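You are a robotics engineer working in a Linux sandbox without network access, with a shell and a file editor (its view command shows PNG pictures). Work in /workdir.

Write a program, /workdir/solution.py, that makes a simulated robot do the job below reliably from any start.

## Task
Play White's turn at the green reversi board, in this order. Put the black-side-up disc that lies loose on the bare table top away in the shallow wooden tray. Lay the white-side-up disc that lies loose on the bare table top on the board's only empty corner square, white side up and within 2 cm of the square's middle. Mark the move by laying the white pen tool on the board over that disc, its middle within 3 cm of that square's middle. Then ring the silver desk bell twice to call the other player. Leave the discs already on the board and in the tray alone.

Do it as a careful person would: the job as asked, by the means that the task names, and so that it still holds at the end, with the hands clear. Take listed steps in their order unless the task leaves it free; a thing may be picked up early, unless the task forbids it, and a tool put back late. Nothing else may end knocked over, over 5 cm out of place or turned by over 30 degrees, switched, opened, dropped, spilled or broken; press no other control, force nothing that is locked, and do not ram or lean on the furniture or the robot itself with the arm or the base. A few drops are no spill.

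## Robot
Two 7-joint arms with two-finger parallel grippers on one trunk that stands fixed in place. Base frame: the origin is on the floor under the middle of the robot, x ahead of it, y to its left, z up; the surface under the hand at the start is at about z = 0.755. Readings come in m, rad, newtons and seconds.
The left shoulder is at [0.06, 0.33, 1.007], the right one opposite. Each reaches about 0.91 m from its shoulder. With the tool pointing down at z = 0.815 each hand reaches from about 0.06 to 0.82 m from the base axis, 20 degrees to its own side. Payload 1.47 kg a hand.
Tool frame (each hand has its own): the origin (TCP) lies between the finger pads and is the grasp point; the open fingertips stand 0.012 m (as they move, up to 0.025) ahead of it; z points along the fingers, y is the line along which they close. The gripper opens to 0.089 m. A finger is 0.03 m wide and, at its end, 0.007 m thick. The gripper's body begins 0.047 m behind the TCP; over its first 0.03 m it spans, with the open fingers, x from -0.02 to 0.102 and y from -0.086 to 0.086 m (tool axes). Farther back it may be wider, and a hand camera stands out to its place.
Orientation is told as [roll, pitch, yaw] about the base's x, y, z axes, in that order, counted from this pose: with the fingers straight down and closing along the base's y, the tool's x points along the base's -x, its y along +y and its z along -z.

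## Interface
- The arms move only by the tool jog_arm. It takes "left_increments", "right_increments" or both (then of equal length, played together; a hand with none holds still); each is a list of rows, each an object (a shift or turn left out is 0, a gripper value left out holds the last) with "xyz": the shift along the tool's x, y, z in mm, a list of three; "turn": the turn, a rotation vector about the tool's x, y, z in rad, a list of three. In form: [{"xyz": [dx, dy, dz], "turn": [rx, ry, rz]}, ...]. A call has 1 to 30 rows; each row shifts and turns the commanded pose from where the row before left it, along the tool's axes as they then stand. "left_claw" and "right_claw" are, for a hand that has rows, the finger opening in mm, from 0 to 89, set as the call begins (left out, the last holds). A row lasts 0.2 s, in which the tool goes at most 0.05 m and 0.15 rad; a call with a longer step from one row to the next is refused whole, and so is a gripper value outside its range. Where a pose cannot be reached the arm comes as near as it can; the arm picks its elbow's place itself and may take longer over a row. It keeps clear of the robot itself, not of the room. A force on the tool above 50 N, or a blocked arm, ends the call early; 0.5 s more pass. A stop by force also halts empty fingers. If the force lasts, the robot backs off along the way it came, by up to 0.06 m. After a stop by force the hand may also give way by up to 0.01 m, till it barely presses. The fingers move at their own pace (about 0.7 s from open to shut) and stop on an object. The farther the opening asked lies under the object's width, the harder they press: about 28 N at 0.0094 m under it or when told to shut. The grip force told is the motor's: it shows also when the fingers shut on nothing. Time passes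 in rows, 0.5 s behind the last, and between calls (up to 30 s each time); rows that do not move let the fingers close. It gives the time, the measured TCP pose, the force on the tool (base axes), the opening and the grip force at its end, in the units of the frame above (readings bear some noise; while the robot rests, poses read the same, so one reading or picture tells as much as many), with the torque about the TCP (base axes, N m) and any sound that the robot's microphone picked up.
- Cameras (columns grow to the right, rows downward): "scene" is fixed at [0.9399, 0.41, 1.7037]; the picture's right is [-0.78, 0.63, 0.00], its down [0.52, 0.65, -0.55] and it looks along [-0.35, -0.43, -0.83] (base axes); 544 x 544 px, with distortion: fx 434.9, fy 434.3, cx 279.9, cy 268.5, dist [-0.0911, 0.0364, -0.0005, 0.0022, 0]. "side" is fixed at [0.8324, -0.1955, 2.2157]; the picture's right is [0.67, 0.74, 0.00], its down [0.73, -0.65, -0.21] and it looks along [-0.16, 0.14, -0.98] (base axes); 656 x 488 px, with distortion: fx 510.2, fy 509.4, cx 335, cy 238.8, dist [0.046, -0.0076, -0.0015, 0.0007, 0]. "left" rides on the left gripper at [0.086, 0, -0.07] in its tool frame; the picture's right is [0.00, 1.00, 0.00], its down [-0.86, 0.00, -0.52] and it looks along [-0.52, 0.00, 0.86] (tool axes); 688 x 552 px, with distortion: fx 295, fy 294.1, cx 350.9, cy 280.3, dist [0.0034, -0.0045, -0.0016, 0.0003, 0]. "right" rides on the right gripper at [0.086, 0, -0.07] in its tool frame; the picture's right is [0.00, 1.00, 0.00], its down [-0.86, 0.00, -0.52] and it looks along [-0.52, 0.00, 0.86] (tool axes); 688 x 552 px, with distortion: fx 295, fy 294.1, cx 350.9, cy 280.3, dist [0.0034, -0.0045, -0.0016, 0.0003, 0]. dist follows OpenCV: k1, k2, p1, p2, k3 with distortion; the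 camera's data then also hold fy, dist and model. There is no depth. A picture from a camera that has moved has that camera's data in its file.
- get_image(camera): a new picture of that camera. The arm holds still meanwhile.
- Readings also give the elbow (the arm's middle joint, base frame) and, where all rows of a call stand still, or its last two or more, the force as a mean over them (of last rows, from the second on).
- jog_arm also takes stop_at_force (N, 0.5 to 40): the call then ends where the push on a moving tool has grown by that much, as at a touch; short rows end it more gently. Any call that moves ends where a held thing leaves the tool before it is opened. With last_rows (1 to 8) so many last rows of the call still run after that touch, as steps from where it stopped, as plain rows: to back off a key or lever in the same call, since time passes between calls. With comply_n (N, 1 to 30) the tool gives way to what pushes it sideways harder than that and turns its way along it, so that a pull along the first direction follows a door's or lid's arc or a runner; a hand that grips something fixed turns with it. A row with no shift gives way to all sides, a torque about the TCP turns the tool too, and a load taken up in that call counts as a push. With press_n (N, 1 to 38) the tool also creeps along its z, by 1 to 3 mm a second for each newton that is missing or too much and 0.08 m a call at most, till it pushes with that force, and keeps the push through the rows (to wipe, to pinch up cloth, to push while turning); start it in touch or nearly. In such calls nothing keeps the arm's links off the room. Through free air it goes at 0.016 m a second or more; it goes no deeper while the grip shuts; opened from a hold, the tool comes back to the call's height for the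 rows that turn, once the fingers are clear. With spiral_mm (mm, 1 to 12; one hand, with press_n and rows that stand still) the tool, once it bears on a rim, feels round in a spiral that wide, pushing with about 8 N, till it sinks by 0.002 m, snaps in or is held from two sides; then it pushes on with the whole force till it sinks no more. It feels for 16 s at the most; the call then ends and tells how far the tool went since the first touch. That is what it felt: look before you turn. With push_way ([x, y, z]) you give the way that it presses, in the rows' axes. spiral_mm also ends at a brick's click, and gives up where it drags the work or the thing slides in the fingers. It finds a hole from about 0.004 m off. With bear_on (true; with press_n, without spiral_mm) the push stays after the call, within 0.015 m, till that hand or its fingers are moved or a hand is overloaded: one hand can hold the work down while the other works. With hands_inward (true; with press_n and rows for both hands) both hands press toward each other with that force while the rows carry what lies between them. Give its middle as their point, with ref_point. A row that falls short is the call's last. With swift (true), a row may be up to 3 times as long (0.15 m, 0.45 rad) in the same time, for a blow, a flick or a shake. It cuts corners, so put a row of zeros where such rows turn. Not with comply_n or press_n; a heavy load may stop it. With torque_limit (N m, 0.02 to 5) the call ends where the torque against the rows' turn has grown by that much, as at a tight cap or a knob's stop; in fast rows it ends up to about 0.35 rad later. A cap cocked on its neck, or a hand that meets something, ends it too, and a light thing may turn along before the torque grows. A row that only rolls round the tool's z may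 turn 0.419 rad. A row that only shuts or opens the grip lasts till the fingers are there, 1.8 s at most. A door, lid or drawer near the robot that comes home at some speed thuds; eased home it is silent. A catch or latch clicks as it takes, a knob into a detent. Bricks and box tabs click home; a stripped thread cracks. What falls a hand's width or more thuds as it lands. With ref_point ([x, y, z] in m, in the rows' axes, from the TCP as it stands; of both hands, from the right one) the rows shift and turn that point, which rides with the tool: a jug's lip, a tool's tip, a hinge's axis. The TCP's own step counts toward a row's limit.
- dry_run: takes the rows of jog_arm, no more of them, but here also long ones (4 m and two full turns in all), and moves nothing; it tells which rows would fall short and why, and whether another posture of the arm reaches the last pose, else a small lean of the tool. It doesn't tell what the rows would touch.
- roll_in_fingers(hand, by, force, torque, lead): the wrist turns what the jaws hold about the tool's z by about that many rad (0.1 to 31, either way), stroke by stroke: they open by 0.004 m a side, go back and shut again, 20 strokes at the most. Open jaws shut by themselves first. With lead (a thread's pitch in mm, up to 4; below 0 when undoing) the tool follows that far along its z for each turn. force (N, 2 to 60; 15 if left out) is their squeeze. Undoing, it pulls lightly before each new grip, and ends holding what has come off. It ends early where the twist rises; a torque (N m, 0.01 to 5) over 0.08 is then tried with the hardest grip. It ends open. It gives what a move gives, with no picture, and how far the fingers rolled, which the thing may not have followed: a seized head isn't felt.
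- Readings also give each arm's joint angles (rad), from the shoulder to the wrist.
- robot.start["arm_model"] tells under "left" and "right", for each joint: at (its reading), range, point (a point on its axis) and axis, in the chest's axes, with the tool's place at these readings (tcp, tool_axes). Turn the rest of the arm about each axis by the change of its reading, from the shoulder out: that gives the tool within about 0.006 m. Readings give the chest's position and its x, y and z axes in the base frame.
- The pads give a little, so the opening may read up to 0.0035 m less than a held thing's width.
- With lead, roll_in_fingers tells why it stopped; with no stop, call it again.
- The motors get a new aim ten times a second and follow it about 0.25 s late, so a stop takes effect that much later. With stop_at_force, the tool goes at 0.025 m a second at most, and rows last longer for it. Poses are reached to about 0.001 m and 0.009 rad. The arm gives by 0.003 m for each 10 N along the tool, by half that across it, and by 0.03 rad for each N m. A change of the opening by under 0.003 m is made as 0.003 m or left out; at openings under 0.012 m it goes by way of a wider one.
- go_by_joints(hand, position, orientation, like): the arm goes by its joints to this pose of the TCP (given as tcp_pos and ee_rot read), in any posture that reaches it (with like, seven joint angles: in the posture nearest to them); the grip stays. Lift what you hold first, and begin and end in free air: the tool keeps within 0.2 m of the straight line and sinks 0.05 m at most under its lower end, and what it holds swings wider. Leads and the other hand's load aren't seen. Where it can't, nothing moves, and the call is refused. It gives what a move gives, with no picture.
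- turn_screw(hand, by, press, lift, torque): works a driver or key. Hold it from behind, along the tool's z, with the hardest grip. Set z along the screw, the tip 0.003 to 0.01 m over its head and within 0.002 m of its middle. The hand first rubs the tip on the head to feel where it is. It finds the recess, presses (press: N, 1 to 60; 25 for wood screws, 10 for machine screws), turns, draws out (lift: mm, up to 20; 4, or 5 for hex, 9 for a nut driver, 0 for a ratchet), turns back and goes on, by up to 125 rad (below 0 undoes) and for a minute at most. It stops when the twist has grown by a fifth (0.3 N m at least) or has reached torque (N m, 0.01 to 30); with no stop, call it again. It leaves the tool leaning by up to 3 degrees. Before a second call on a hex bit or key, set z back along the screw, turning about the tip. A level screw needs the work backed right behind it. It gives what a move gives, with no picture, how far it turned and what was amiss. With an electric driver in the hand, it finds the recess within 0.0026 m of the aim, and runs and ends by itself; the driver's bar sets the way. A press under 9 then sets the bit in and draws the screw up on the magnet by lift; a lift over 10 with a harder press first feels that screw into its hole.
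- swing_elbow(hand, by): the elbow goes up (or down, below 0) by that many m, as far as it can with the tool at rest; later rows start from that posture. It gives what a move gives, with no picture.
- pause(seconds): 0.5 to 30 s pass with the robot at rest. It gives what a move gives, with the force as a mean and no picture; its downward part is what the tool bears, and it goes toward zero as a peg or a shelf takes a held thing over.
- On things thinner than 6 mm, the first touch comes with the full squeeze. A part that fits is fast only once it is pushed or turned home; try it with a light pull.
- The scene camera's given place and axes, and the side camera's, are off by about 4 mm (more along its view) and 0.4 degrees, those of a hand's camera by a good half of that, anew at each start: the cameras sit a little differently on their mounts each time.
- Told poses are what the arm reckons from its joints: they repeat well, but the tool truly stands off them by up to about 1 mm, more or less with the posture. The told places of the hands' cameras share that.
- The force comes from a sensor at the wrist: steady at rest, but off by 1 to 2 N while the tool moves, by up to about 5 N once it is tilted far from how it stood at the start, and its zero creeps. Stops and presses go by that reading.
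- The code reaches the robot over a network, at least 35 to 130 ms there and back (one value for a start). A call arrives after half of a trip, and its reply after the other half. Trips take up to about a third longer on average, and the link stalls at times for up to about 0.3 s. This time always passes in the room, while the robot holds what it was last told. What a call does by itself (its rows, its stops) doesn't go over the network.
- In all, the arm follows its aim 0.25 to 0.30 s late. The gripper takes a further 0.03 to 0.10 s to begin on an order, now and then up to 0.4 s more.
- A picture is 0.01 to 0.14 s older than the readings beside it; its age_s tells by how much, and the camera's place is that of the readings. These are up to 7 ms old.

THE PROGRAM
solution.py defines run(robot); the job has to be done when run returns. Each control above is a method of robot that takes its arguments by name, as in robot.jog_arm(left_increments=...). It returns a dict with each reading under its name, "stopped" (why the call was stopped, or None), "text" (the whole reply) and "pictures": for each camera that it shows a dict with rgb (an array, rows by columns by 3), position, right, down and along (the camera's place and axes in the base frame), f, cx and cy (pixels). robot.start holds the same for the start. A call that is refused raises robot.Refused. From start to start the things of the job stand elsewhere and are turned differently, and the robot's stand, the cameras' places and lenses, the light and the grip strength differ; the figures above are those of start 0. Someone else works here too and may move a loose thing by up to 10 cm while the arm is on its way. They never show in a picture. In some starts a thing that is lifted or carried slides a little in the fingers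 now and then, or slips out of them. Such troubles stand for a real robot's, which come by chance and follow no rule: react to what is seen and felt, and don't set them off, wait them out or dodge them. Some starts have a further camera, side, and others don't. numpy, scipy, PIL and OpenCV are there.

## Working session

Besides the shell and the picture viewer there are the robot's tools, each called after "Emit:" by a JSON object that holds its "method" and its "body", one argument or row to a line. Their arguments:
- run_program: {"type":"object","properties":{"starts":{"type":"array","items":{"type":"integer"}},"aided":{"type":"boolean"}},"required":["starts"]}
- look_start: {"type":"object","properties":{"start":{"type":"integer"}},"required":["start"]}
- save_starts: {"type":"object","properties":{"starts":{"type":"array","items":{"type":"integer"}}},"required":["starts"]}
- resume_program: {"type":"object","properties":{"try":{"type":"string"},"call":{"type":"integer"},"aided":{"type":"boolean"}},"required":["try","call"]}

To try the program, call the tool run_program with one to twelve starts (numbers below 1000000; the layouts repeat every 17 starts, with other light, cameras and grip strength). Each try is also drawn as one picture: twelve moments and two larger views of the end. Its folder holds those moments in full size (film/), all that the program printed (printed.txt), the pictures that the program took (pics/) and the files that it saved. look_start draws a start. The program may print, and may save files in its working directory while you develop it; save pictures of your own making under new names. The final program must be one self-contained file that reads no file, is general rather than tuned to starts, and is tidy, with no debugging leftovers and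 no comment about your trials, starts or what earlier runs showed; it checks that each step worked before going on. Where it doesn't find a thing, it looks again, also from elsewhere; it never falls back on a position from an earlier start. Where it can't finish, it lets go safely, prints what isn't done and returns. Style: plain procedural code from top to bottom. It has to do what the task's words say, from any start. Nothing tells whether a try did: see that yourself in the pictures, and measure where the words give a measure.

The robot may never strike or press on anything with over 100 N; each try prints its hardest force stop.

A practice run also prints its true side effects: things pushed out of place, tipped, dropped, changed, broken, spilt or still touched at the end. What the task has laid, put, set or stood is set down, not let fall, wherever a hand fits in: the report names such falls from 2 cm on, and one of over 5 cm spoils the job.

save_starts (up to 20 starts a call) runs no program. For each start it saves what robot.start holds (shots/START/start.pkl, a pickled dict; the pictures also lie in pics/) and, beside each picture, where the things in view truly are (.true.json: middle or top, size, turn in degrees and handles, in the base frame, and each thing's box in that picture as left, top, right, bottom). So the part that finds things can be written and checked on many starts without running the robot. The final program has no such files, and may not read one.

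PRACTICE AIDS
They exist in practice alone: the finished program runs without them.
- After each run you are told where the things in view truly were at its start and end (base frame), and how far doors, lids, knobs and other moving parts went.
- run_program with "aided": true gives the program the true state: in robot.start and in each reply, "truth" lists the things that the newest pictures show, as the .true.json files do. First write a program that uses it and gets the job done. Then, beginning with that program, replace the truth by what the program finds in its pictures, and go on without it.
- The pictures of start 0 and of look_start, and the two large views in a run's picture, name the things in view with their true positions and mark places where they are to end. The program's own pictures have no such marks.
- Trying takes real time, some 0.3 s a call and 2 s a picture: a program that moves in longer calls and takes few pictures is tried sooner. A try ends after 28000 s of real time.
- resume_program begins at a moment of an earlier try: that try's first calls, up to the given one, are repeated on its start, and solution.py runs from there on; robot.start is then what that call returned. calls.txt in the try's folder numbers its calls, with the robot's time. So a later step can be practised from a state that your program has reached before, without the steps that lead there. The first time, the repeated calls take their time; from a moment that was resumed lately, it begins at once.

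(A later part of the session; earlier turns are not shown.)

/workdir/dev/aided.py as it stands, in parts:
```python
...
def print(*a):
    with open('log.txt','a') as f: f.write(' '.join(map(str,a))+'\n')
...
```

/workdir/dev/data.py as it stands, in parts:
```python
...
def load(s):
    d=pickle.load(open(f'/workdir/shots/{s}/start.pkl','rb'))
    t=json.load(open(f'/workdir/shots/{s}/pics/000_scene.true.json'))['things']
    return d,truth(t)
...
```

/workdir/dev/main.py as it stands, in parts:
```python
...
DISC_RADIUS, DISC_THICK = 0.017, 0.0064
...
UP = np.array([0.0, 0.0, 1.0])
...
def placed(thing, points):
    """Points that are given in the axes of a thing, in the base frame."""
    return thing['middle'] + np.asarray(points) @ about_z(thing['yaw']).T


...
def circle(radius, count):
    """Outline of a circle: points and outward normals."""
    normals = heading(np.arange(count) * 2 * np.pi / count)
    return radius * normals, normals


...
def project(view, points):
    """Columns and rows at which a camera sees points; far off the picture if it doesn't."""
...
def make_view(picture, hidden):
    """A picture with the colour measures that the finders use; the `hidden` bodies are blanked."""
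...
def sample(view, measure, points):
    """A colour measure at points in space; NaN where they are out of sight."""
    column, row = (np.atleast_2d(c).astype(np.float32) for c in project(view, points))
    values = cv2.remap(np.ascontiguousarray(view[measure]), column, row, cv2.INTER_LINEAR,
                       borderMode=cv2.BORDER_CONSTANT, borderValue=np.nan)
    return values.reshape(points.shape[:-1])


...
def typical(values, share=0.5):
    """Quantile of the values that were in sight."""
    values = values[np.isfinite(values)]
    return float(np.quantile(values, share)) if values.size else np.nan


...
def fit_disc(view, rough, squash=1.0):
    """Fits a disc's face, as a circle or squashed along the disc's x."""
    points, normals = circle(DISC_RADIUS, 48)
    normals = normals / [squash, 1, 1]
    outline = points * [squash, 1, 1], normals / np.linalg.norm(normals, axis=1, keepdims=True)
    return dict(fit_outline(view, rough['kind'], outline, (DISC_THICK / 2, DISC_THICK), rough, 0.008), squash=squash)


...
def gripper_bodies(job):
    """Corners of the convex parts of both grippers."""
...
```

```bash
cd /workdir; cat -n dev/main.py | sed -n 914,1200p; cat dev/tail.py dev/mk.sh dev/mkdrop.sh dev/drop.py dev/harness.py
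```

```text
   914	# ---------------------------------------------------------------- the steps
   915	
   916	def note_tray(job, tray):
   917	    """Keeps a measured tray, with the middles of the discs that lie in it."""
   918	    points = grid(tray['middle'], job['table'] + TRAY_FLOOR, 0.12, 0.003)
   919	    inside = within(tray, TRAY_HALF - DISC_RADIUS, points)
   920	    discs = [measure_disc(tray['view'], rough)
   921	             for colour in ('black', 'white') for rough in spot(colour, [tray['view']], points, inside)]
   922	    job['tray'] = dict(tray, discs=[disc for disc in discs if disc is not None])
   923	
   924	
   925	def roomiest_spot(job, hand, yaws):
   926	    """The spot in the tray, and which of these yaws, with most room for a disc between the fingers."""
   927	    tray = job['tray']
   928	    least_room = room_map(job, tray['view'], tray['middle'], job['table'] + TRAY_FLOOR)
   929	    prints = np.vstack([finger_prints(2 * DISC_RADIUS + RELEASE), circle(DISC_RADIUS, 24)[0]])
   930	    spots = grid(tray['middle'], 0.0, TRAY_INNER_HALF - DISC_RADIUS, 0.0005, tray['yaw']).reshape(-1, 3)
   931	    merits = np.array([least_room(spots[:, None] + prints @ about_z(yaw).T)
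   932	                       - 0.2 * strain(job, hand, tray['middle'], yaw)
   933	                       - 0.0003 * abs(wrapped(yaw - job['aim'][hand][5])) for yaw in yaws])
   934	    which, where = np.unravel_index(merits.argmax(), merits.shape)
   935	    return spots[where], yaws[which]
   936	
   937	
   938	def tray_places(job, hand):
   939	    """A free spot in the tray, measured at the hand's yaw for it, so that what is left of the offset cancels."""
   940	    _, yaw = roomiest_spot(job, hand, job['tray']['yaw'] + np.arange(4) * np.pi / 2)
   941	    note_tray(job, inspect(job, hand, job['tray'], yaw) or find(job, 'tray', hand, job['tray']['middle']))
   942	    return [roomiest_spot(job, hand, job['tray']['yaw'] + np.arange(4) * np.pi / 2)]
   943	
   944	
   945	def is_in_tray(job, disc):
   946	    tray = observe(job, disc['view'], job['tray'])
   947	    return tray is not None and within(tray, TRAY_HALF - DISC_RADIUS, disc['middle'])
   948	
   949	
   950	def corner_edges(job):
   951	    """The ways along both edges from the empty corner, that with more empty squares first."""
   952	    empty, yaw = job['board']['empty'], job['board']['yaw']
   953	    edges = [(np.cumprod(empty[::-1, 7]).sum(), yaw + np.pi), (np.cumprod(empty[7, ::-1]).sum(), yaw - np.pi / 2)]
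   954	    return [way for _, way in sorted(edges, reverse=True)]
   955	
   956	
   957	def corner_places(job, hand):
   958	    """The corner square, a little off the rim, with the fingers closing along an edge."""
   959	    corner = square_middles(job['board'])[7, 7]
   960	    options = [(way, way + sign * np.pi / 2) for way in corner_edges(job) for sign in (-1, 1)]
   961	    way, yaw = min(options, key=lambda option: strain(job, hand, corner, option[1]))
   962	    job['board'] = measure_board(look_down(job, hand, corner, yaw), job['board']) or job['board']
   963	    return [(square_middles(job['board'])[7, 7] + 0.006 * heading(way), yaw)]
   964	
   965	
   966	def off_corner(job, view, point):
   967	    """How far a point is off the corner square's middle, along the board's axes."""
   968	    board = measure_board(view, job['board']) or job['board']
   969	    return local(board, point)[:2] - 3.5 * SQUARE
   970	
   971	
   972	def is_on_corner(job, disc):
   973	    """Whether a disc lies near the corner square's middle, and not so far out as to lean on the rim."""
   974	    off = off_corner(job, disc['view'], disc['middle'])
   975	    return np.linalg.norm(off) < 0.014 and off.max() < WELL_HALF - 3.5 * SQUARE - DISC_RADIUS
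   976	
   977	
   978	def pen_places(job, hand):
   979	    """The pen along an edge with its tip inward, so that it rests on the disc and on the rim."""
   980	    corner = square_middles(job['board'])[7, 7]
   981	    return [(corner - (0.006 + PEN_MIDDLE - PEN_BALANCE) * heading(way), way) for way in corner_edges(job)]
   982	
   983	
   984	def is_over_disc(job, pen):
   985	    """Whether the pen's middle is near the square's, its body crosses the disc, and the disc is still there."""
   986	    view = pen['view']
   987	    if np.linalg.norm(off_corner(job, view, placed(pen, [PEN_MIDDLE, 0, 0]))) > 0.02:
   988	        return False
   989	    disc = fit_disc(view, job['laid disc'])
   990	    if disc['support'] < 0.35 or np.linalg.norm(off_corner(job, view, disc['middle'])) > 0.018:
   991	        raise RuntimeError('the white disc is no longer seen on its square')
   992	    return within(pen, (PEN_BODY_HALF, 0.01), disc['middle'])
   993	
   994	
   995	def look_round(job):
   996	    job['first views'] = [make_view(picture, gripper_bodies(job)) for picture in job['robot'].start['pictures'].values()]
   997	    find_board(job)
   998	    job['bell'] = find(job, 'bell')
   999	    note_tray(job, find(job, 'tray'))
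  1000	
  1001	
  1002	def put_black_disc_away(job):
  1003	    disc = bring(job, nearer_hand(job['tray']['middle']), 'black', tray_places, is_in_tray)
  1004	    job['tray']['discs'].append(disc)
  1005	
  1006	
  1007	def lay_white_disc(job):
  1008	    hand = nearer_hand(square_middles(job['board'])[7, 7])
  1009	    job['laid disc'] = bring(job, hand, 'white', corner_places, is_on_corner)
  1010	    job['board']['empty'][7, 7] = False
  1011	
  1012	
  1013	def lay_pen(job):
  1014	    bring(job, nearer_hand(square_middles(job['board'])[7, 7]), 'pen', pen_places, is_over_disc)
  1015	
  1016	
  1017	def ring_bell(job):
  1018	    """Presses the plunger with shut fingers till it has been heard twice; looks again after a miss."""
  1019	    hand = nearer_hand(job['bell']['middle'])
  1020	    job['clicks'] = 0
  1021	    for force in (4, 6, 8, 10):
  1022	        bell = find(job, 'bell', hand, job['bell']['middle'])
  1023	        yaw = unwound(job, hand, bell['middle'], bearing(hand, bell['middle']) + np.pi)
  1024	        pitch = max(apart(bell['middle'], SHOULDERS[hand]) - REACH - 0.01, 0) / 0.24  # leaning out reaches farther
  1025	        top = bell['middle'] + BELL_HEIGHT * UP - fingertip(0) * tool_axes([0, 0, 0, 0, pitch, yaw])[:, 2]
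  1026	        move(job, hand, job['aim'][hand][:3], yaw, pitch, opening=0.0)
  1027	        while move(job, hand, top + 0.016 * UP, yaw, pitch) and job['clicks'] < 2:
  1028	            before = job['clicks']
  1029	            move(job, hand, top - 0.014 * UP, yaw, pitch, step=0.002, stop_at_force=force)
  1030	            if job['clicks'] == before:
  1031	                break
  1032	        move(job, hand, top + 0.06 * UP, yaw, pitch)
  1033	        if job['clicks'] >= 2:
  1034	            return
  1035	    raise RuntimeError(f"the bell was heard {job['clicks']} times")
  1036	
  1037	
  1038	STEPS = [('find the board, the bell and the tray', look_round),
  1039	         ('put the black disc in the tray', put_black_disc_away),
  1040	         ('lay the white disc on the empty corner', lay_white_disc),
  1041	         ('lay the pen tool over the white disc', lay_pen),
  1042	         ('ring the bell twice', ring_bell)]
  1043	
  1044	
  1045	def run(robot):
  1046	    job = {'robot': robot, 'now': robot.start, 'table': START_SURFACE, 'offsets': {}, 'handled': set(), 'clicks': 0}
  1047	    job['aim'] = {hand: measured_pose(job, hand) for hand in SIDES}
  1048	    for number, (_, step) in enumerate(STEPS):
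  1049	        try:
  1050	            step(job)
  1051	        except (RuntimeError, robot.Refused) as trouble:
  1052	            print(f'Stopped: {trouble}. Not done: ' + '; '.join(name for name, _ in STEPS[number:]) + '.')
  1053	            break
  1054	    else:
  1055	        print("White's turn is played.")
  1056	    for hand in SIDES:
  1057	        let_go(job, hand)
  1058	        park(job, hand)


# ======== dev tail
import pickle as _pk, functools as _ft, time as _tm
_L={'n':0,'was':{},'t':0}
def _log(*a):
    with open('log.txt','a') as f: f.write(f"{_L['t']:6.1f} "+' '.join(map(str,a))+'\n')
def _fmt(x):
    if isinstance(x,dict) and 'middle' in x: return f"<{x.get('kind')} {np.round(x['middle'],4).tolist()} yaw={x.get('yaw',0):.3f} s={x.get('support',0):.2f}>"
    if isinstance(x,dict): return '.'
    if isinstance(x,np.ndarray): return str(np.round(x,4).tolist()) if x.size<8 else '[..]'
    if isinstance(x,(list,tuple)): return '['+','.join(_fmt(y) for y in x[:4])+']'
    if isinstance(x,float): return f'{x:.4f}'
    if callable(x): return ''
    return str(x)
def _wrap(name):
    f=globals()[name]
    def g(*a,**k):
        r=f(*a,**k); _log(name,*[_fmt(x) for x in a],'->',_fmt(a[0]['offsets'].get(a[1]) if name=='calibrate' else r)); return r
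    globals()[name]=g
for _n in 'turn_over calibrate spot_board measure_board observe find plan_grasp still_there feel_down pick_up carry tray_places corner_places off_corner is_in_tray is_on_corner is_over_disc'.split(): _wrap(_n)
class _Proxy:
    def __init__(s,r):
        s.r=r; s.start=dict(r.start); s.Refused=r.Refused; s.last=r.start
        if _NOSIDE: s.start['pictures']={k:v for k,v in r.start['pictures'].items() if k!='side'}
    def jog_arm(s,**k):
        r=s.r.jog_arm(**k); s.last=r; _L['t']=r['clock']; h='left' if 'left_increments' in k else 'right'
        _log('   jog',h,len(k[h+'_increments']),r[h+'_tcp_pos'],r[h+'_ee_rot'],'w',r[h+'_width'],'g',r[h+'_grip_force'],'q7',r[h+'_joint angles'][6],r.get('heard') or '',(r['stopped'] or '')[:90]); return r
    def get_image(s,camera):
        r=s.r.get_image(camera=camera); _L['n']+=1; _log('   pic',_L['n'],camera)
        t=r.get('truth')
        if _SAVE: _pk.dump({'pic':r['pictures'][camera],'truth':t,'reading':{k:v for k,v in s.last.items() if k not in('pictures','truth','arm_model')},'cam':camera},open(f"p{_L['n']:02d}_x_{camera}.pkl",'wb'))
        if t:
            by={'black':t[0],'white':t[2]}
            for x in t:
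                n=x['name']; k={'pen tool':'pen','reversi board':'board','desk bell':'bell'}.get(n) or ('tray' if n=='disc tray' and 'top' in x else 'square' if n.startswith('board square') else None)
                if k: by[k]=x
            for nm,x in by.items():
                c=np.array(x.get('centre',x.get('top'))); old=_L['was'].get(nm)
                if old is None or np.linalg.norm(old-c)>0.0015: _log('      TRUTH',nm,c.tolist(),'yaw',x.get('yaw'),'tilt',x.get('tilt')); _L['was'][nm]=c
        return r
_run=run; _SAVE=False; _NOSIDE=False
def run(robot):
    _run(_Proxy(robot))
#!/bin/bash
cd /workdir; cat dev/main.py dev/tail.py > solution.py
for a in "$@"; do [ $a = save ] && sed -i 's/_SAVE=False/_SAVE=True/' solution.py; [ $a = noside ] && sed -i 's/_NOSIDE=False/_NOSIDE=True/' solution.py; done; python -c "import solution"
#!/bin/bash
cd /workdir/dev; ./mk.sh save; cat drop.py >> ../solution.py; echo "_NDROP=$1; _OFF=$2" >> ../solution.py; cd ..; python -c "import solution"

# ======== forced drops (practice only)
_D={'black':0,'white':0,'pen':0}; _rng=[None]; _follow=follow; _carry=carry; _cur=[None]
def carry(job,hand,kind,position,yaw):
    _cur[0]=kind if _D[kind]<_NDROP[kind] else None
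    r=_carry(job,hand,kind,position,yaw); _cur[0]=None; return r
def follow(job,hand,waypoints,*a,**k):
    kind=_cur[0]
    if kind is None: return _follow(job,hand,waypoints,*a,**k)
    _cur[0]=None
    if _rng[0] is None: _rng[0]=np.random.default_rng(int(abs(job['board']['middle'][0])*1e9)%100000)
    P=np.array(waypoints); t=np.linspace(0,len(P)-1,400); F=np.column_stack([np.interp(t,np.arange(len(P)),P[:,i]) for i in range(6)])
    g=ground(job,F[:,:3]); e=np.flatnonzero(np.diff(g)>0.012)
    if not len(e): return _follow(job,hand,waypoints,*a,**k)
    _D[kind]+=1; s=apart(F,F[0]); off=_rng[0].uniform(*_OFF[kind]); at=s[e[0]]+off
    n=int(t[np.argmin(abs(s-at))]); mid=F[np.argmin(abs(s-at))]
    _follow(job,hand,[*P[:n+1],mid])
    _log('DROP',kind,'off',round(off,4),'height',round(mid[2]-0.025-job['table'],3))
    grip(job,hand,WIDTHS[kind]+0.004); _follow(job,hand,[mid]); _follow(job,hand,[mid+[0,0,0.03,0,0,0]]); grip(job,hand,0.0)
    return False
import sys,pickle,glob,re,numpy as np
sys.path.insert(0,'/workdir/dev')
from main import *
import main as M
from data import bodies
np.set_printoptions(suppress=True,linewidth=200,precision=4)
Z=0.7244
def tr(t):
    """truth by name"""
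    o={}; c=lambda x:np.array(x.get('centre',x.get('top')),float)
    o['black'],o['white']=c(t[0]),c(t[2]); o['black_t'],o['white_t']=t[0].get('tilt'),t[2].get('tilt')
    for x in t:
        n=x['name']
        if n=='disc tray' and 'top' in x: o['tray']=c(x)
        if n=='pen tool': o['pen']=c(x); o['pen_yaw']=np.radians(x['yaw'])
        if n=='reversi board': o['board']=c(x)
        if n=='bell plunger': o['bell']=c(x)
        if n.startswith('board square'): o['square']=c(x)
    return o
def make_job(t):
    job={'table':Z,'handled':set()}
    empty=np.zeros((8,8),bool); empty[7,7]=empty[6,7]=empty[7,6]=empty[7,5]=empty[7,4]=True
    job['board']={'kind':'board','middle':at_height(t['board'],Z+FELT_HEIGHT),'yaw':np.pi/2,'empty':empty}
    job['bell']={'kind':'bell','middle':at_height(t['bell'],Z),'yaw':0.}
    m=at_height(t['tray'],Z)
    job['tray']={'kind':'tray','middle':m,'yaw':np.pi/2,'discs':[{'kind':k,'middle':m+d} for k,d in zip(('black','white','white'),np.array([[.017,-.05,.005],[-.016,0,.005],[.018,.05,.005]]))]}
    return job
def pics(runs):
    for run in sorted(glob.glob(f'/workdir/runs/{runs}')):
        known={}
        for f in sorted(glob.glob(run+'/p*_x_*.pkl'),key=lambda f:int(re.search(r'/p(\d+)_',f)[1])):
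            d=pickle.load(open(f,'rb')); known.update(tr(d['truth'])); t=dict(known)
            if not all(k in t for k in('board','bell','tray')): continue
            yield f[14:],d,t
def true_thing(t,kind):
    p=t[kind].copy(); yaw=0.
    if kind in('tray','bell'): p[2]=Z; yaw=np.pi/2*(kind=='tray')
    elif kind=='pen':
        yaw=t['pen_yaw']; p[2]-=0.0057; p=p+about_z(yaw)@[-0.0205,-0.004,0]
    else: p[2]-=0.0032
    return {'kind':kind,'middle':p,'yaw':yaw}
```

```bash
cd /workdir; ls runs/016_start124 | head -30; grep -n -v "pic " runs/016_start124/log.txt | sed -n 60,175p | cut -c1-170
```

```text
calls.txt
film
film.png
log.txt
p01_x_right.pkl
p02_x_left.pkl
p03_x_left.pkl
p04_x_left.pkl
p05_x_left.pkl
p06_x_left.pkl
p07_x_left.pkl
p08_x_left.pkl
p09_x_left.pkl
p100_x_right.pkl
p101_x_right.pkl
p102_x_right.pkl
p103_x_right.pkl
p104_x_right.pkl
p105_x_right.pkl
p106_x_right.pkl
p107_x_right.pkl
p10_x_left.pkl
p11_x_left.pkl
p12_x_left.pkl
p13_x_left.pkl
p14_x_left.pkl
p15_x_left.pkl
p16_x_left.pkl
p17_x_left.pkl
p18_x_left.pkl
79:  59.0    jog left 1 [0.4497, 0.1717, 0.7505] [0.005, -0.002, -3.133] w 0.0346 g 25.5 q7 0.356  
80:  59.8    jog left 1 [0.4499, 0.1715, 0.7631] [0.005, 0.0, -3.135] w 0.0346 g 25.6 q7 0.361  
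81:  59.8 pick_up . left <black [0.4499, 0.1716, 0.7279] yaw=0.000 s=1.00> 3.1451 0.0000 True -> True
82:  62.5    jog left 10 [0.6195, 0.1987, 0.7821] [0.002, -0.004, 3.14] w 0.0346 g 26.5 q7 0.187  
83:  62.5 carry . left black [0.6191, 0.1995, 0.0] 3.1441 -> True
84:  65.4    jog left 14 [0.6195, 0.1988, 0.7554] [0.002, -0.004, 3.14] w 0.0346 g 26.2 q7 0.183  stopped in row 12 (left hand): the force on the tool changed by as much 
85:  65.4 feel_down . left [0.6192, 0.1992, 0.7829] 0.7296 -> 0.7308
86:  66.5    jog left 1 [0.6194, 0.199, 0.7554] [0.002, -0.004, 3.14] w 0.0392 g 0.2 q7 0.183  
87:  68.2    jog left 5 [0.6179, 0.1993, 0.9439] [-0.002, -0.002, 3.142] w 0.0392 g 0.1 q7 0.209  
88:  69.6    jog left 1 [0.5927, 0.1989, 0.9439] [0.0, -0.002, -3.14] w 0.0889 g 0.0 q7 0.227  
90:  69.6       TRUTH black [0.617, 0.199, 0.733] yaw -109.0 tilt 0
91:  69.6 observe . . <black [0.6192, 0.1992, 0.7829] yaw=0.000 s=0.00> -> <black [0.6184, 0.1988, 0.7296] yaw=0.000 s=0.85>
92:  70.6    jog left 1 [0.5929, 0.1989, 0.9449] [0.0, -0.002, -3.14] w 0.0889 g 0.0 q7 0.227  
94:  70.6 observe . . <black [0.6184, 0.1988, 0.7296] yaw=0.000 s=0.85> -> <black [0.6182, 0.1988, 0.7296] yaw=0.000 s=0.83>
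95:  70.6 find . black left [0.6192, 0.1992, 0.7829] -> <black [0.6182, 0.1988, 0.7296] yaw=0.000 s=0.83>
96:  70.6 observe . . <tray [0.5976, 0.1999, 0.7279] yaw=1.573 s=1.00> -> <tray [0.5965, 0.1998, 0.7246] yaw=1.573 s=1.00>
97:  70.6 is_in_tray . <black [0.6182, 0.1988, 0.7296] yaw=0.000 s=0.83> -> True
98:  73.9    jog left 11 [0.339, 0.5202, 0.9803] [0.0, 0.0, -3.14] w 0.0889 g 0.0 q7 -0.37  
99:  78.2    jog right 14 [0.4158, 0.014, 0.9459] [0.0, 0.002, -2.792] w 0.0889 g 0.1 q7 0.38  
101:  78.2 observe . . <white [0.441, 0.024, 0.7246] yaw=0.000 s=0.00> -> <white [0.4461, 0.0255, 0.7246] yaw=0.000 s=1.00>
102:  80.0    jog right 1 [0.4208, 0.017, 0.9453] [0.002, 0.0, -2.792] w 0.0889 g 0.1 q7 0.372  
104:  80.0 observe . . <white [0.4461, 0.0255, 0.7246] yaw=0.000 s=1.00> -> <white [0.446, 0.0255, 0.7246] yaw=-0.000 s=1.00>
105:  80.0 find . white right -> <white [0.446, 0.0255, 0.7246] yaw=-0.000 s=1.00>
106:  82.8    jog right 10 [0.4286, 0.0449, 0.9452] [0.0, -0.002, 2.271] w 0.0889 g 0.1 q7 1.564  
108:  82.8 observe . . <white [0.446, 0.0255, 0.7246] yaw=-0.000 s=1.00> -> <white [0.4441, 0.0223, 0.7246] yaw=0.000 s=1.00>
109:  83.8    jog right 1 [0.4267, 0.0425, 0.9449] [0.0, -0.002, 2.273] w 0.0889 g 0.1 q7 1.566  
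111:  83.8 observe . . <white [0.4441, 0.0223, 0.7246] yaw=0.000 s=1.00> -> <white [0.444, 0.0224, 0.7246] yaw=0.000 s=1.00>
112:  89.5    jog right 24 [0.4624, 0.0051, 0.9454] [0.003, 0.0, -0.866] w 0.0889 g 0.2 q7 -1.623  
114:  89.5 observe . . <white [0.446, 0.0255, 0.7246] yaw=-0.000 s=1.00> -> <white [0.4414, 0.0287, 0.7246] yaw=-0.000 s=1.00>
115:  90.6    jog right 1 [0.4578, 0.0089, 0.9451] [0.003, 0.0, -0.867] w 0.0889 g 0.1 q7 -1.609  
117:  90.6 observe . . <white [0.4414, 0.0287, 0.7246] yaw=-0.000 s=1.00> -> <white [0.4414, 0.0284, 0.7246] yaw=-0.000 s=1.00>
118:  96.2    jog right 24 [0.4286, 0.0457, 0.9451] [0.0, -0.002, 2.273] w 0.0889 g 0.0 q7 1.557  
120:  96.2 observe . . <white [0.446, 0.0255, 0.7246] yaw=-0.000 s=1.00> -> <white [0.4439, 0.0223, 0.7246] yaw=-0.000 s=1.00>
121:  97.2    jog right 1 [0.4272, 0.042, 0.9445] [0.0, -0.002, 2.273] w 0.0889 g 0.1 q7 1.56  
123:  97.2 observe . . <white [0.4439, 0.0223, 0.7246] yaw=-0.000 s=1.00> -> <white [0.4442, 0.0224, 0.7246] yaw=-0.000 s=1.00>
124:  97.2 calibrate . right <white [0.446, 0.0255, 0.7246] yaw=-0.000 s=1.00> -> [0.0031, -0.001, 0.0]
125: 101.9    jog right 19 [0.6561, -0.0801, 0.9457] [0.002, -0.005, -1.573] w 0.0889 g 0.1 q7 -1.264  
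127: 101.9 measure_board . <board [0.8032, -0.2014, 0.7814] yaw=1.571 s=0.00> -> <board [0.7995, -0.2019, 0.7805] yaw=1.569 s=0.00>
128: 101.9 corner_places . right -> [[[0.6588, -0.0546, 0.7805],-1.5707]]
129: 101.9 plan_grasp . right <white [0.446, 0.0255, 0.7246] yaw=-0.000 s=1.00> [] -> [-1.5714,0.0000]
130: 104.1    jog right 6 [0.4465, -0.0007, 0.9452] [0.002, 0.0, -1.576] w 0.0889 g 0.1 q7 -0.883  
132: 104.1 observe . . <white [0.446, 0.0255, 0.7246] yaw=-0.000 s=1.00> -> <white [0.4427, 0.0256, 0.7246] yaw=-0.000 s=1.00>
133: 105.1    jog right 1 [0.4427, -0.0002, 0.9451] [-0.002, 0.0, -1.574] w 0.0889 g 0.0 q7 -0.88  
135: 105.1 observe . . <white [0.4427, 0.0256, 0.7246] yaw=-0.000 s=1.00> -> <white [0.4431, 0.0255, 0.7246] yaw=0.000 s=1.00>
136: 107.0    jog right 5 [0.4431, 0.0254, 0.7799] [-0.002, -0.002, -1.566] w 0.05 g 0.1 q7 -0.913  
138: 107.0 still_there . right <white [0.4431, 0.0255, 0.7246] yaw=0.000 s=1.00> -> True
139: 110.4    jog right 15 [0.4439, 0.0252, 0.7473] [-0.002, 0.0, -1.566] w 0.05 g 0.0 q7 -0.925  stopped in row 13 (right hand): the force on the tool changed by as much
140: 110.4 feel_down . right [0.4431, 0.0255, 0.7246] 0.7246 -> 0.7243
142: 110.4 still_there . right <white [0.4431, 0.0255, 0.7246] yaw=0.000 s=1.00> -> True
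143: 111.4    jog right 1 [0.4424, 0.026, 0.7498] [-0.002, 0.0, -1.566] w 0.05 g 0.1 q7 -0.92  
144: 113.1    jog right 1 [0.4423, 0.0262, 0.7498] [-0.002, 0.0, -1.566] w 0.0346 g 25.5 q7 -0.92  
145: 114.0    jog right 1 [0.4428, 0.0254, 0.7619] [-0.002, 0.0, -1.566] w 0.0346 g 25.9 q7 -0.915  
146: 114.0 pick_up . right <white [0.4431, 0.0255, 0.7246] yaw=0.000 s=1.00> -1.5714 0.0000 True -> True
147: 115.8    jog right 6 [0.5249, -0.0051, 0.7962] [0.007, 0.0, -1.574] w 0.0346 g 26.0 q7 -1.035  
148: 115.8 DROP white off -0.0109 height 0.047
149: 116.9    jog right 1 [0.5247, -0.0052, 0.7961] [0.007, 0.0, -1.574] w 0.0382 g 0.0 q7 -1.035  
150: 117.8    jog right 1 [0.5247, -0.0052, 0.7961] [0.007, 0.0, -1.574] w 0.0382 g 0.0 q7 -1.035  
151: 118.6    jog right 1 [0.5246, -0.0048, 0.8257] [-0.006, -0.003, -1.566] w 0.0382 g 0.1 q7 -1.037  
152: 119.9    jog right 1 [0.5251, -0.0047, 0.8262] [-0.006, -0.002, -1.566] w 0.0 g 20.2 q7 -1.037  
153: 119.9 carry . right white [0.6588, -0.0546, 0.7805] -1.5707 -> False
154: 121.2    jog right 3 [0.5244, -0.0052, 0.9441] [0.0, 0.0, -1.564] w 0.0 g 20.1 q7 -1.009  
155: 122.2    jog right 1 [0.5254, -0.0306, 0.9453] [0.002, 0.002, -1.573] w 0.0889 g 0.1 q7 -1.035  
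157: 122.2       TRUTH white [0.513, -0.005, 0.728] yaw -157.0 tilt 180
158: 122.2 observe . . <white [0.525, -0.005, 0.8259] yaw=0.000 s=0.00> -> None
159: 123.3    jog right 1 [0.5253, -0.0304, 0.9448] [0.002, 0.0, -1.573] w 0.0889 g 0.0 q7 -1.035  
161: 123.3 observe . . <black [0.525, -0.005, 0.8259] yaw=0.000 s=0.00> -> <black [0.5129, -0.0061, 0.7243] yaw=0.000 s=0.90>
162: 124.3    jog right 1 [0.5126, -0.0317, 0.9441] [0.002, 0.0, -1.573] w 0.0889 g 0.1 q7 -1.021  
164: 124.3 observe . . <black [0.5129, -0.0061, 0.7243] yaw=0.000 s=0.90> -> <black [0.5129, -0.006, 0.7243] yaw=0.000 s=0.88>
165: 124.3 find . white right [0.525, -0.005, 0.8259] -> <black [0.5129, -0.006, 0.7243] yaw=0.000 s=0.88>
166: 124.3 plan_grasp . right <black [0.5129, -0.006, 0.7243] yaw=0.000 s=0.88> [] -> [-0.0002,-0.0070]
167: 127.6    jog right 12 [0.5389, -0.0053, 0.9445] [0.0, -0.001, 0.003] w 0.0889 g 0.0 q7 -2.548  
169: 127.6 observe . . <black [0.5129, -0.006, 0.7243] yaw=0.000 s=0.88> -> <black [0.5129, -0.0061, 0.7243] yaw=-0.000 s=0.75>
170: 129.5    jog right 5 [0.5056, -0.006, 0.7795] [0.0, -0.002, 0.0] w 0.0497 g 0.1 q7 -2.515  
172: 129.5 still_there . right <black [0.5129, -0.0061, 0.7243] yaw=-0.000 s=0.75> -> True
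173: 132.9    jog right 15 [0.5057, -0.0058, 0.7473] [0.0, 0.0, 0.0] w 0.0497 g 0.4 q7 -2.51  stopped in row 13 (right hand): the force on the tool changed by as much as 
174: 132.9 feel_down . right [0.5059, -0.0061, 0.7243] 0.7243 -> 0.7243
176: 132.9 still_there . right <black [0.5129, -0.0061, 0.7243] yaw=-0.000 s=0.75> -> True
177: 133.9    jog right 1 [0.5058, -0.0061, 0.7494] [0.0, -0.002, 0.0] w 0.0497 g 0.0 q7 -2.51  
178: 135.5    jog right 1 [0.5058, -0.0061, 0.7492] [0.0, -0.002, 0.0] w 0.0338 g 26.0 q7 -2.51  
179: 136.4    jog right 1 [0.5053, -0.0071, 0.7616] [0.0, 0.0, 0.0] w 0.0338 g 25.7 q7 -2.51  
180: 136.4 pick_up . right <black [0.5129, -0.0061, 0.7243] yaw=-0.000 s=0.75> -0.0002 -0.0070 True -> True
181: 137.8    jog right 4 [0.5052, -0.0066, 0.9041] [0.0, 0.0, 0.0] w 0.0338 g 25.2 q7 -2.503  
182: 144.6    jog right 30 [0.4014, -0.1448, 0.9053] [-0.522, -0.258, -3.14] w 0.0338 g 26.0 q7 -0.073  
183: 148.5    jog right 16 [0.4048, -0.0211, 0.8997] [-1.574, -0.787, -3.138] w 0.0338 g 25.4 q7 -0.438  
184: 154.9    jog left 28 [0.3998, 0.1449, 0.9032] [1.567, 0.784, 3.142] w 0.05 g 0.0 q7 -2.053  
185: 160.6    jog left 25 [0.4, 0.0224, 0.9028] [1.571, 0.782, -3.14] w 0.05 g 0.1 q7 -1.97  
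186: 161.9    jog left 1 [0.3995, 0.0225, 0.9033] [1.572, 0.782, -3.14] w 0.0338 g 25.8 q7 -1.97  
187: 162.9    jog right 1 [0.4049, -0.0213, 0.8995] [-1.571, -0.787, 3.14] w 0.05 g 0.1 q7 -0.438  
188: 168.2    jog right 22 [0.4004, -0.1448, 0.9045] [0.0, -0.002, 3.14] w 0.05 g 0.1 q7 0.518  
189: 169.0    jog right 1 [0.4003, -0.1442, 0.9446] [-0.003, 0.002, 3.14] w 0.05 g 0.1 q7 0.536  
190: 172.5    jog right 10 [0.3406, -0.5188, 0.9809] [0.0, -0.002, -3.142] w 0.0889 g 0.1 q7 -0.204  
191: 177.6    jog left 22 [0.4, 0.1454, 0.9042] [-0.005, 0.004, -3.14] w 0.0338 g 25.8 q7 0.476  
192: 180.4    jog left 11 [0.4459, 0.0257, 0.7752] [0.002, -0.003, -3.141] w 0.0338 g 26.2 q7 0.75  
193: 180.4 carry . left white [0.446, 0.0255, 0.7246] 3.1421 -> True
194: 183.2    jog left 14 [0.4461, 0.026, 0.7498] [0.004, -0.003, -3.14] w 0.0338 g 25.8 q7 0.763  stopped in row 11 (left hand): the force on the tool changed by as much
195: 183.2 feel_down . left [0.446, 0.0256, 0.776] 0.7243 -> 0.7251
196: 184.3    jog left 1 [0.446, 0.026, 0.7497] [0.004, -0.003, -3.14] w 0.0392 g 0.1 q7 0.763  
197: 184.3 turn_over . right -0.0070 [0.446, 0.0255, 0.7246] -> None
198: 186.1    jog left 5 [0.4463, 0.0247, 0.9447] [0.002, -0.003, -3.141] w 0.0392 g 0.0 q7 0.686  
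199: 189.4    jog left 13 [0.3395, 0.5191, 0.9815] [-0.003, 0.0, 3.141] w 0.0889 g 0.1 q7 -0.351  
200: 193.6    jog right 14 [0.4207, 0.0244, 0.9445] [0.0, -0.002, 3.14] w 0.0889 g 0.1 q7 0.784  
202: 193.6       TRUTH white [0.446, 0.026, 0.728] yaw 67.0 tilt 0
203: 193.6 observe . . <white [0.446, 0.0255, 0.7246] yaw=0.000 s=0.00> -> <white [0.4456, 0.0244, 0.7243] yaw=-0.000 s=1.00>
204: 195.5    jog right 1 [0.4198, 0.0243, 0.9446] [0.002, -0.002, 3.14] w 0.0889 g 0.1 q7 0.785  
206: 195.5 observe . . <white [0.4456, 0.0244, 0.7243] yaw=-0.000 s=1.00> -> <white [0.4459, 0.0244, 0.7243] yaw=-0.000 s=1.00>
207: 195.5 find . white right [0.446, 0.0255, 0.7246] -> <white [0.4459, 0.0244, 0.7243] yaw=-0.000 s=1.00>
208: 195.5 measure_board . <board [0.7995, -0.2019, 0.7805] yaw=1.569 s=0.00> -> None
209: 195.5 off_corner . . [0.4459, 0.0244, 0.7243] -> [0.0786, 0.207]
210: 195.5 is_on_corner . <white [0.4459, 0.0244, 0.7243] yaw=-0.000 s=1.00> -> False
211: 195.5 plan_grasp . right <white [0.4459, 0.0244, 0.7243] yaw=-0.000 s=1.00> [] -> [-3.1427,0.0000]
212: 196.7    jog right 1 [0.4197, 0.0243, 0.9446] [0.002, -0.002, 3.142] w 0.0889 g 0.2 q7 0.785  
214: 196.7 observe . . <white [0.4459, 0.0244, 0.7243] yaw=-0.000 s=1.00> -> <white [0.4458, 0.0244, 0.7243] yaw=-0.000 s=1.00>
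215: 198.5    jog right 5 [0.4459, 0.0242, 0.7799] [0.002, -0.004, 3.14] w 0.05 g 0.1 q7 0.742  
217: 198.5 still_there . right <white [0.4458, 0.0244, 0.7243] yaw=-0.000 s=1.00> -> True
218: 201.9    jog right 15 [0.4459, 0.0249, 0.7473] [0.002, -0.002, 3.142] w 0.05 g 0.1 q7 0.744  stopped in row 13 (right hand): the force on the tool changed by as much
219: 201.9 feel_down . right [0.4458, 0.0244, 0.7243] 0.7243 -> 0.7243
```

```bash
cd /workdir; sed -n 219,330p runs/016_start124/log.txt | cut -c1-170 | grep -v "^.\{7\}   jog" ; grep -n TRUTH runs/016_start124/log.txt
```

```text
 201.9 feel_down . right [0.4458, 0.0244, 0.7243] 0.7243 -> 0.7243
 201.9    pic 45 right
 201.9 still_there . right <white [0.4458, 0.0244, 0.7243] yaw=-0.000 s=1.00> -> True
 205.0 pick_up . right <white [0.4458, 0.0244, 0.7243] yaw=-0.000 s=1.00> -3.1427 0.0000 True -> True
 208.3 carry . right white [0.6588, -0.0546, 0.7805] -1.5707 -> True
 210.9 feel_down . right [0.6587, -0.0544, 0.8249] 0.7778 -> 0.7782
 215.9    pic 46 right
 215.9       TRUTH white [0.66, -0.053, 0.781] yaw 157.0 tilt 0
 215.9 observe . . <white [0.6587, -0.0544, 0.8249] yaw=0.000 s=0.00> -> None
 217.0    pic 47 right
 217.0 observe . . <black [0.6587, -0.0544, 0.8249] yaw=0.000 s=0.00> -> None
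 220.9    pic 48 scene
 220.9    pic 49 right
 220.9    pic 50 left
 220.9    pic 51 side
 225.2    pic 52 right
 225.2 observe . . <white [0.657, -0.054, 0.7778] yaw=0.000 s=0.00> -> None
 228.9    pic 53 right
 228.9 observe . . <white [0.558, -0.582, 0.7243] yaw=0.000 s=0.00> -> None
 230.2    pic 54 right
 230.2 observe . . <white [0.504, -0.606, 0.7243] yaw=0.000 s=0.00> -> None
 232.4    pic 55 right
 232.4 observe . . <black [0.66, -0.507, 0.7243] yaw=0.000 s=0.00> -> None
 235.3    pic 56 right
 235.3 observe . . <black [0.801, -0.159, 0.7778] yaw=0.000 s=0.00> -> None
 236.7    pic 57 right
 236.7 observe . . <black [0.801, -0.117, 0.7778] yaw=0.000 s=0.00> -> None
 245.2    pic 58 left
 249.1    pic 59 left
 252.9    pic 60 left
 260.2    pic 61 right
 260.2 observe . . <white [0.666, -0.054, 0.7778] yaw=0.000 s=0.00> -> None
 261.9    pic 62 right
 261.9 observe . . <white [0.675, -0.198, 0.7778] yaw=0.000 s=0.00> -> <white [0.6579, -0.0532, 0.7778] yaw=-0.000 s=1.00>
 264.5    pic 63 right
 264.5 observe . . <white [0.6579, -0.0532, 0.7778] yaw=-0.000 s=1.00> -> None
 266.8    pic 64 right
 266.8 observe . . <white [0.567, 0.159, 0.7293] yaw=0.000 s=0.00> -> None
 269.6    pic 65 right
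 269.6 observe . . <black [0.528, 0.036, 0.7243] yaw=0.000 s=0.00> -> None
 271.2    pic 66 right
 271.2 observe . . <black [0.528, -0.054, 0.7243] yaw=0.000 s=0.00> -> None
 272.4    pic 67 right
 272.4 observe . . <black [0.528, -0.03, 0.7243] yaw=0.000 s=0.00> -> None
 277.1    pic 68 right
 281.0    pic 69 right
 284.8    pic 70 right
 288.7    pic 71 right
 288.7 observe . . <white [0.657, -0.051, 0.7778] yaw=0.000 s=0.00> -> None
 290.0    pic 72 right
 290.0 observe . . <white [0.648, -0.099, 0.7778] yaw=0.000 s=0.00> -> None
 292.2    pic 73 right
 292.2 observe . . <white [0.738, -0.099, 0.7778] yaw=0.000 s=0.00> -> <white [0.6577, -0.0535, 0.7778] yaw=-0.000 s=0.83>
 294.5    pic 74 right
 294.5 observe . . <white [0.6577, -0.0535, 0.7778] yaw=-0.000 s=0.83> -> None
 297.4    pic 75 right
 297.4 observe . . <black [0.798, -0.159, 0.7778] yaw=0.000 s=0.00> -> None
 299.4    pic 76 right
 299.4 observe . . <black [0.798, -0.117, 0.7778] yaw=0.000 s=0.00> -> None
 301.3    pic 77 right
 301.3 observe . . <black [0.63, -0.033, 0.7778] yaw=0.000 s=0.00> -> None
 311.6    pic 78 left
 315.4    pic 79 left
 319.2    pic 80 left
 326.8    pic 81 right
 326.8 observe . . <white [0.663, -0.06, 0.7778] yaw=0.000 s=0.00> -> None
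 328.7    pic 82 right
8:   8.1       TRUTH black [0.448, 0.172, 0.728] yaw -108.0 tilt 0
9:   8.1       TRUTH white [0.443, 0.027, 0.728] yaw -19.0 tilt 0
10:   8.1       TRUTH tray [0.595, 0.2, 0.729] yaw -90.0 tilt None
11:   8.1       TRUTH square [0.653, -0.053, 0.778] yaw -90.0 tilt None
12:   8.1       TRUTH pen [0.372, -0.011, 0.73] yaw -90.0 tilt 0
13:   8.1       TRUTH board [0.8, -0.2, 0.769] yaw -90.0 tilt 0
18:  17.4       TRUTH bell [0.79, 0.17, 0.749] yaw -90.0 tilt 0
90:  69.6       TRUTH black [0.617, 0.199, 0.733] yaw -109.0 tilt 0
157: 122.2       TRUTH white [0.513, -0.005, 0.728] yaw -157.0 tilt 180
202: 193.6       TRUTH white [0.446, 0.026, 0.728] yaw 67.0 tilt 0
234: 215.9       TRUTH white [0.66, -0.053, 0.781] yaw 157.0 tilt 0
```

```bash
cd /workdir; cat > dev/t_124.py <<'E'
from harness import *
from PIL import Image
ims=[]
for n in (46,52,61,62,63,73,74,83,84):
    d=pickle.load(open(f'/workdir/runs/016_start124/p{n:02d}_x_right.pkl','rb'))
    job={'now':d['reading']}
    v=make_view(d['pic'],gripper_bodies(job))
    rough={'kind':'white','middle':np.array([0.658,-0.054,0.7778]),'yaw':0.}
    f=fit_disc(v,rough)
    face=placed(f,0.012*circle(1.0,24)[0]+DISC_THICK*UP)
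    print(n,f['middle'],f['support'],'white',typical(sample(v,'white',face),0.2),typical(sample(v,'white',face)), 'rgb',d['pic']['rgb'][tuple(int(c) for c in project(v,f['middle']+DISC_THICK*UP)[::-1])])
    c,r=project(v,rough['middle']); c=int(c);r=int(r)
    im=np.pad(d['pic']['rgb'],((100,100),(100,100),(0,0)))[r+30:r+170,c+30:c+170]
    ims.append(cv2.resize(im,None,fx=3,fy=3,interpolation=cv2.INTER_CUBIC))
Image.fromarray(np.vstack([np.hstack(ims[i:i+3]) for i in (0,3,6)])).save('/workdir/v.png')
E
cd dev; python t_124.py
```

```text
46 [ 0.6624 -0.0545  0.7778] 0.5416666666666666 white 0.9151769876480103 0.9177454710006714 rgb [247 248 240]
52 [ 0.6626 -0.0547  0.7778] 0.6458333333333334 white 0.8701528906822205 0.8725533485412598 rgb [234 233 227]
61 [ 0.6624 -0.0542  0.7778] 0.6458333333333334 white 0.8363685607910156 0.8394493460655212 rgb [224 224 217]
62 [ 0.6612 -0.0528  0.7778] 1.0 white 0.9038220047950745 0.9064418077468872 rgb [245 243 237]
63 [ 0.6623 -0.0544  0.7778] 0.6458333333333334 white 0.8635731339454651 0.8672919869422913 rgb [233 232 225]
73 [ 0.6609 -0.0535  0.7778] 0.8541666666666666 white 0.9239650964736938 0.9300726056098938 rgb [250 250 243]
74 [ 0.6624 -0.0549  0.7778] 0.6041666666666666 white 0.8117746710777283 0.8158643841743469 rgb [219 219 213]
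83 [ 0.6628 -0.0551  0.7778] 0.7083333333333334 white 0.9072582125663757 0.9118825793266296 rgb [247 246 239]
84 [ 0.663  -0.0554  0.7778] 0.9791666666666666 white 0.8886229395866394 0.8927483558654785 rgb [240 239 233]
```

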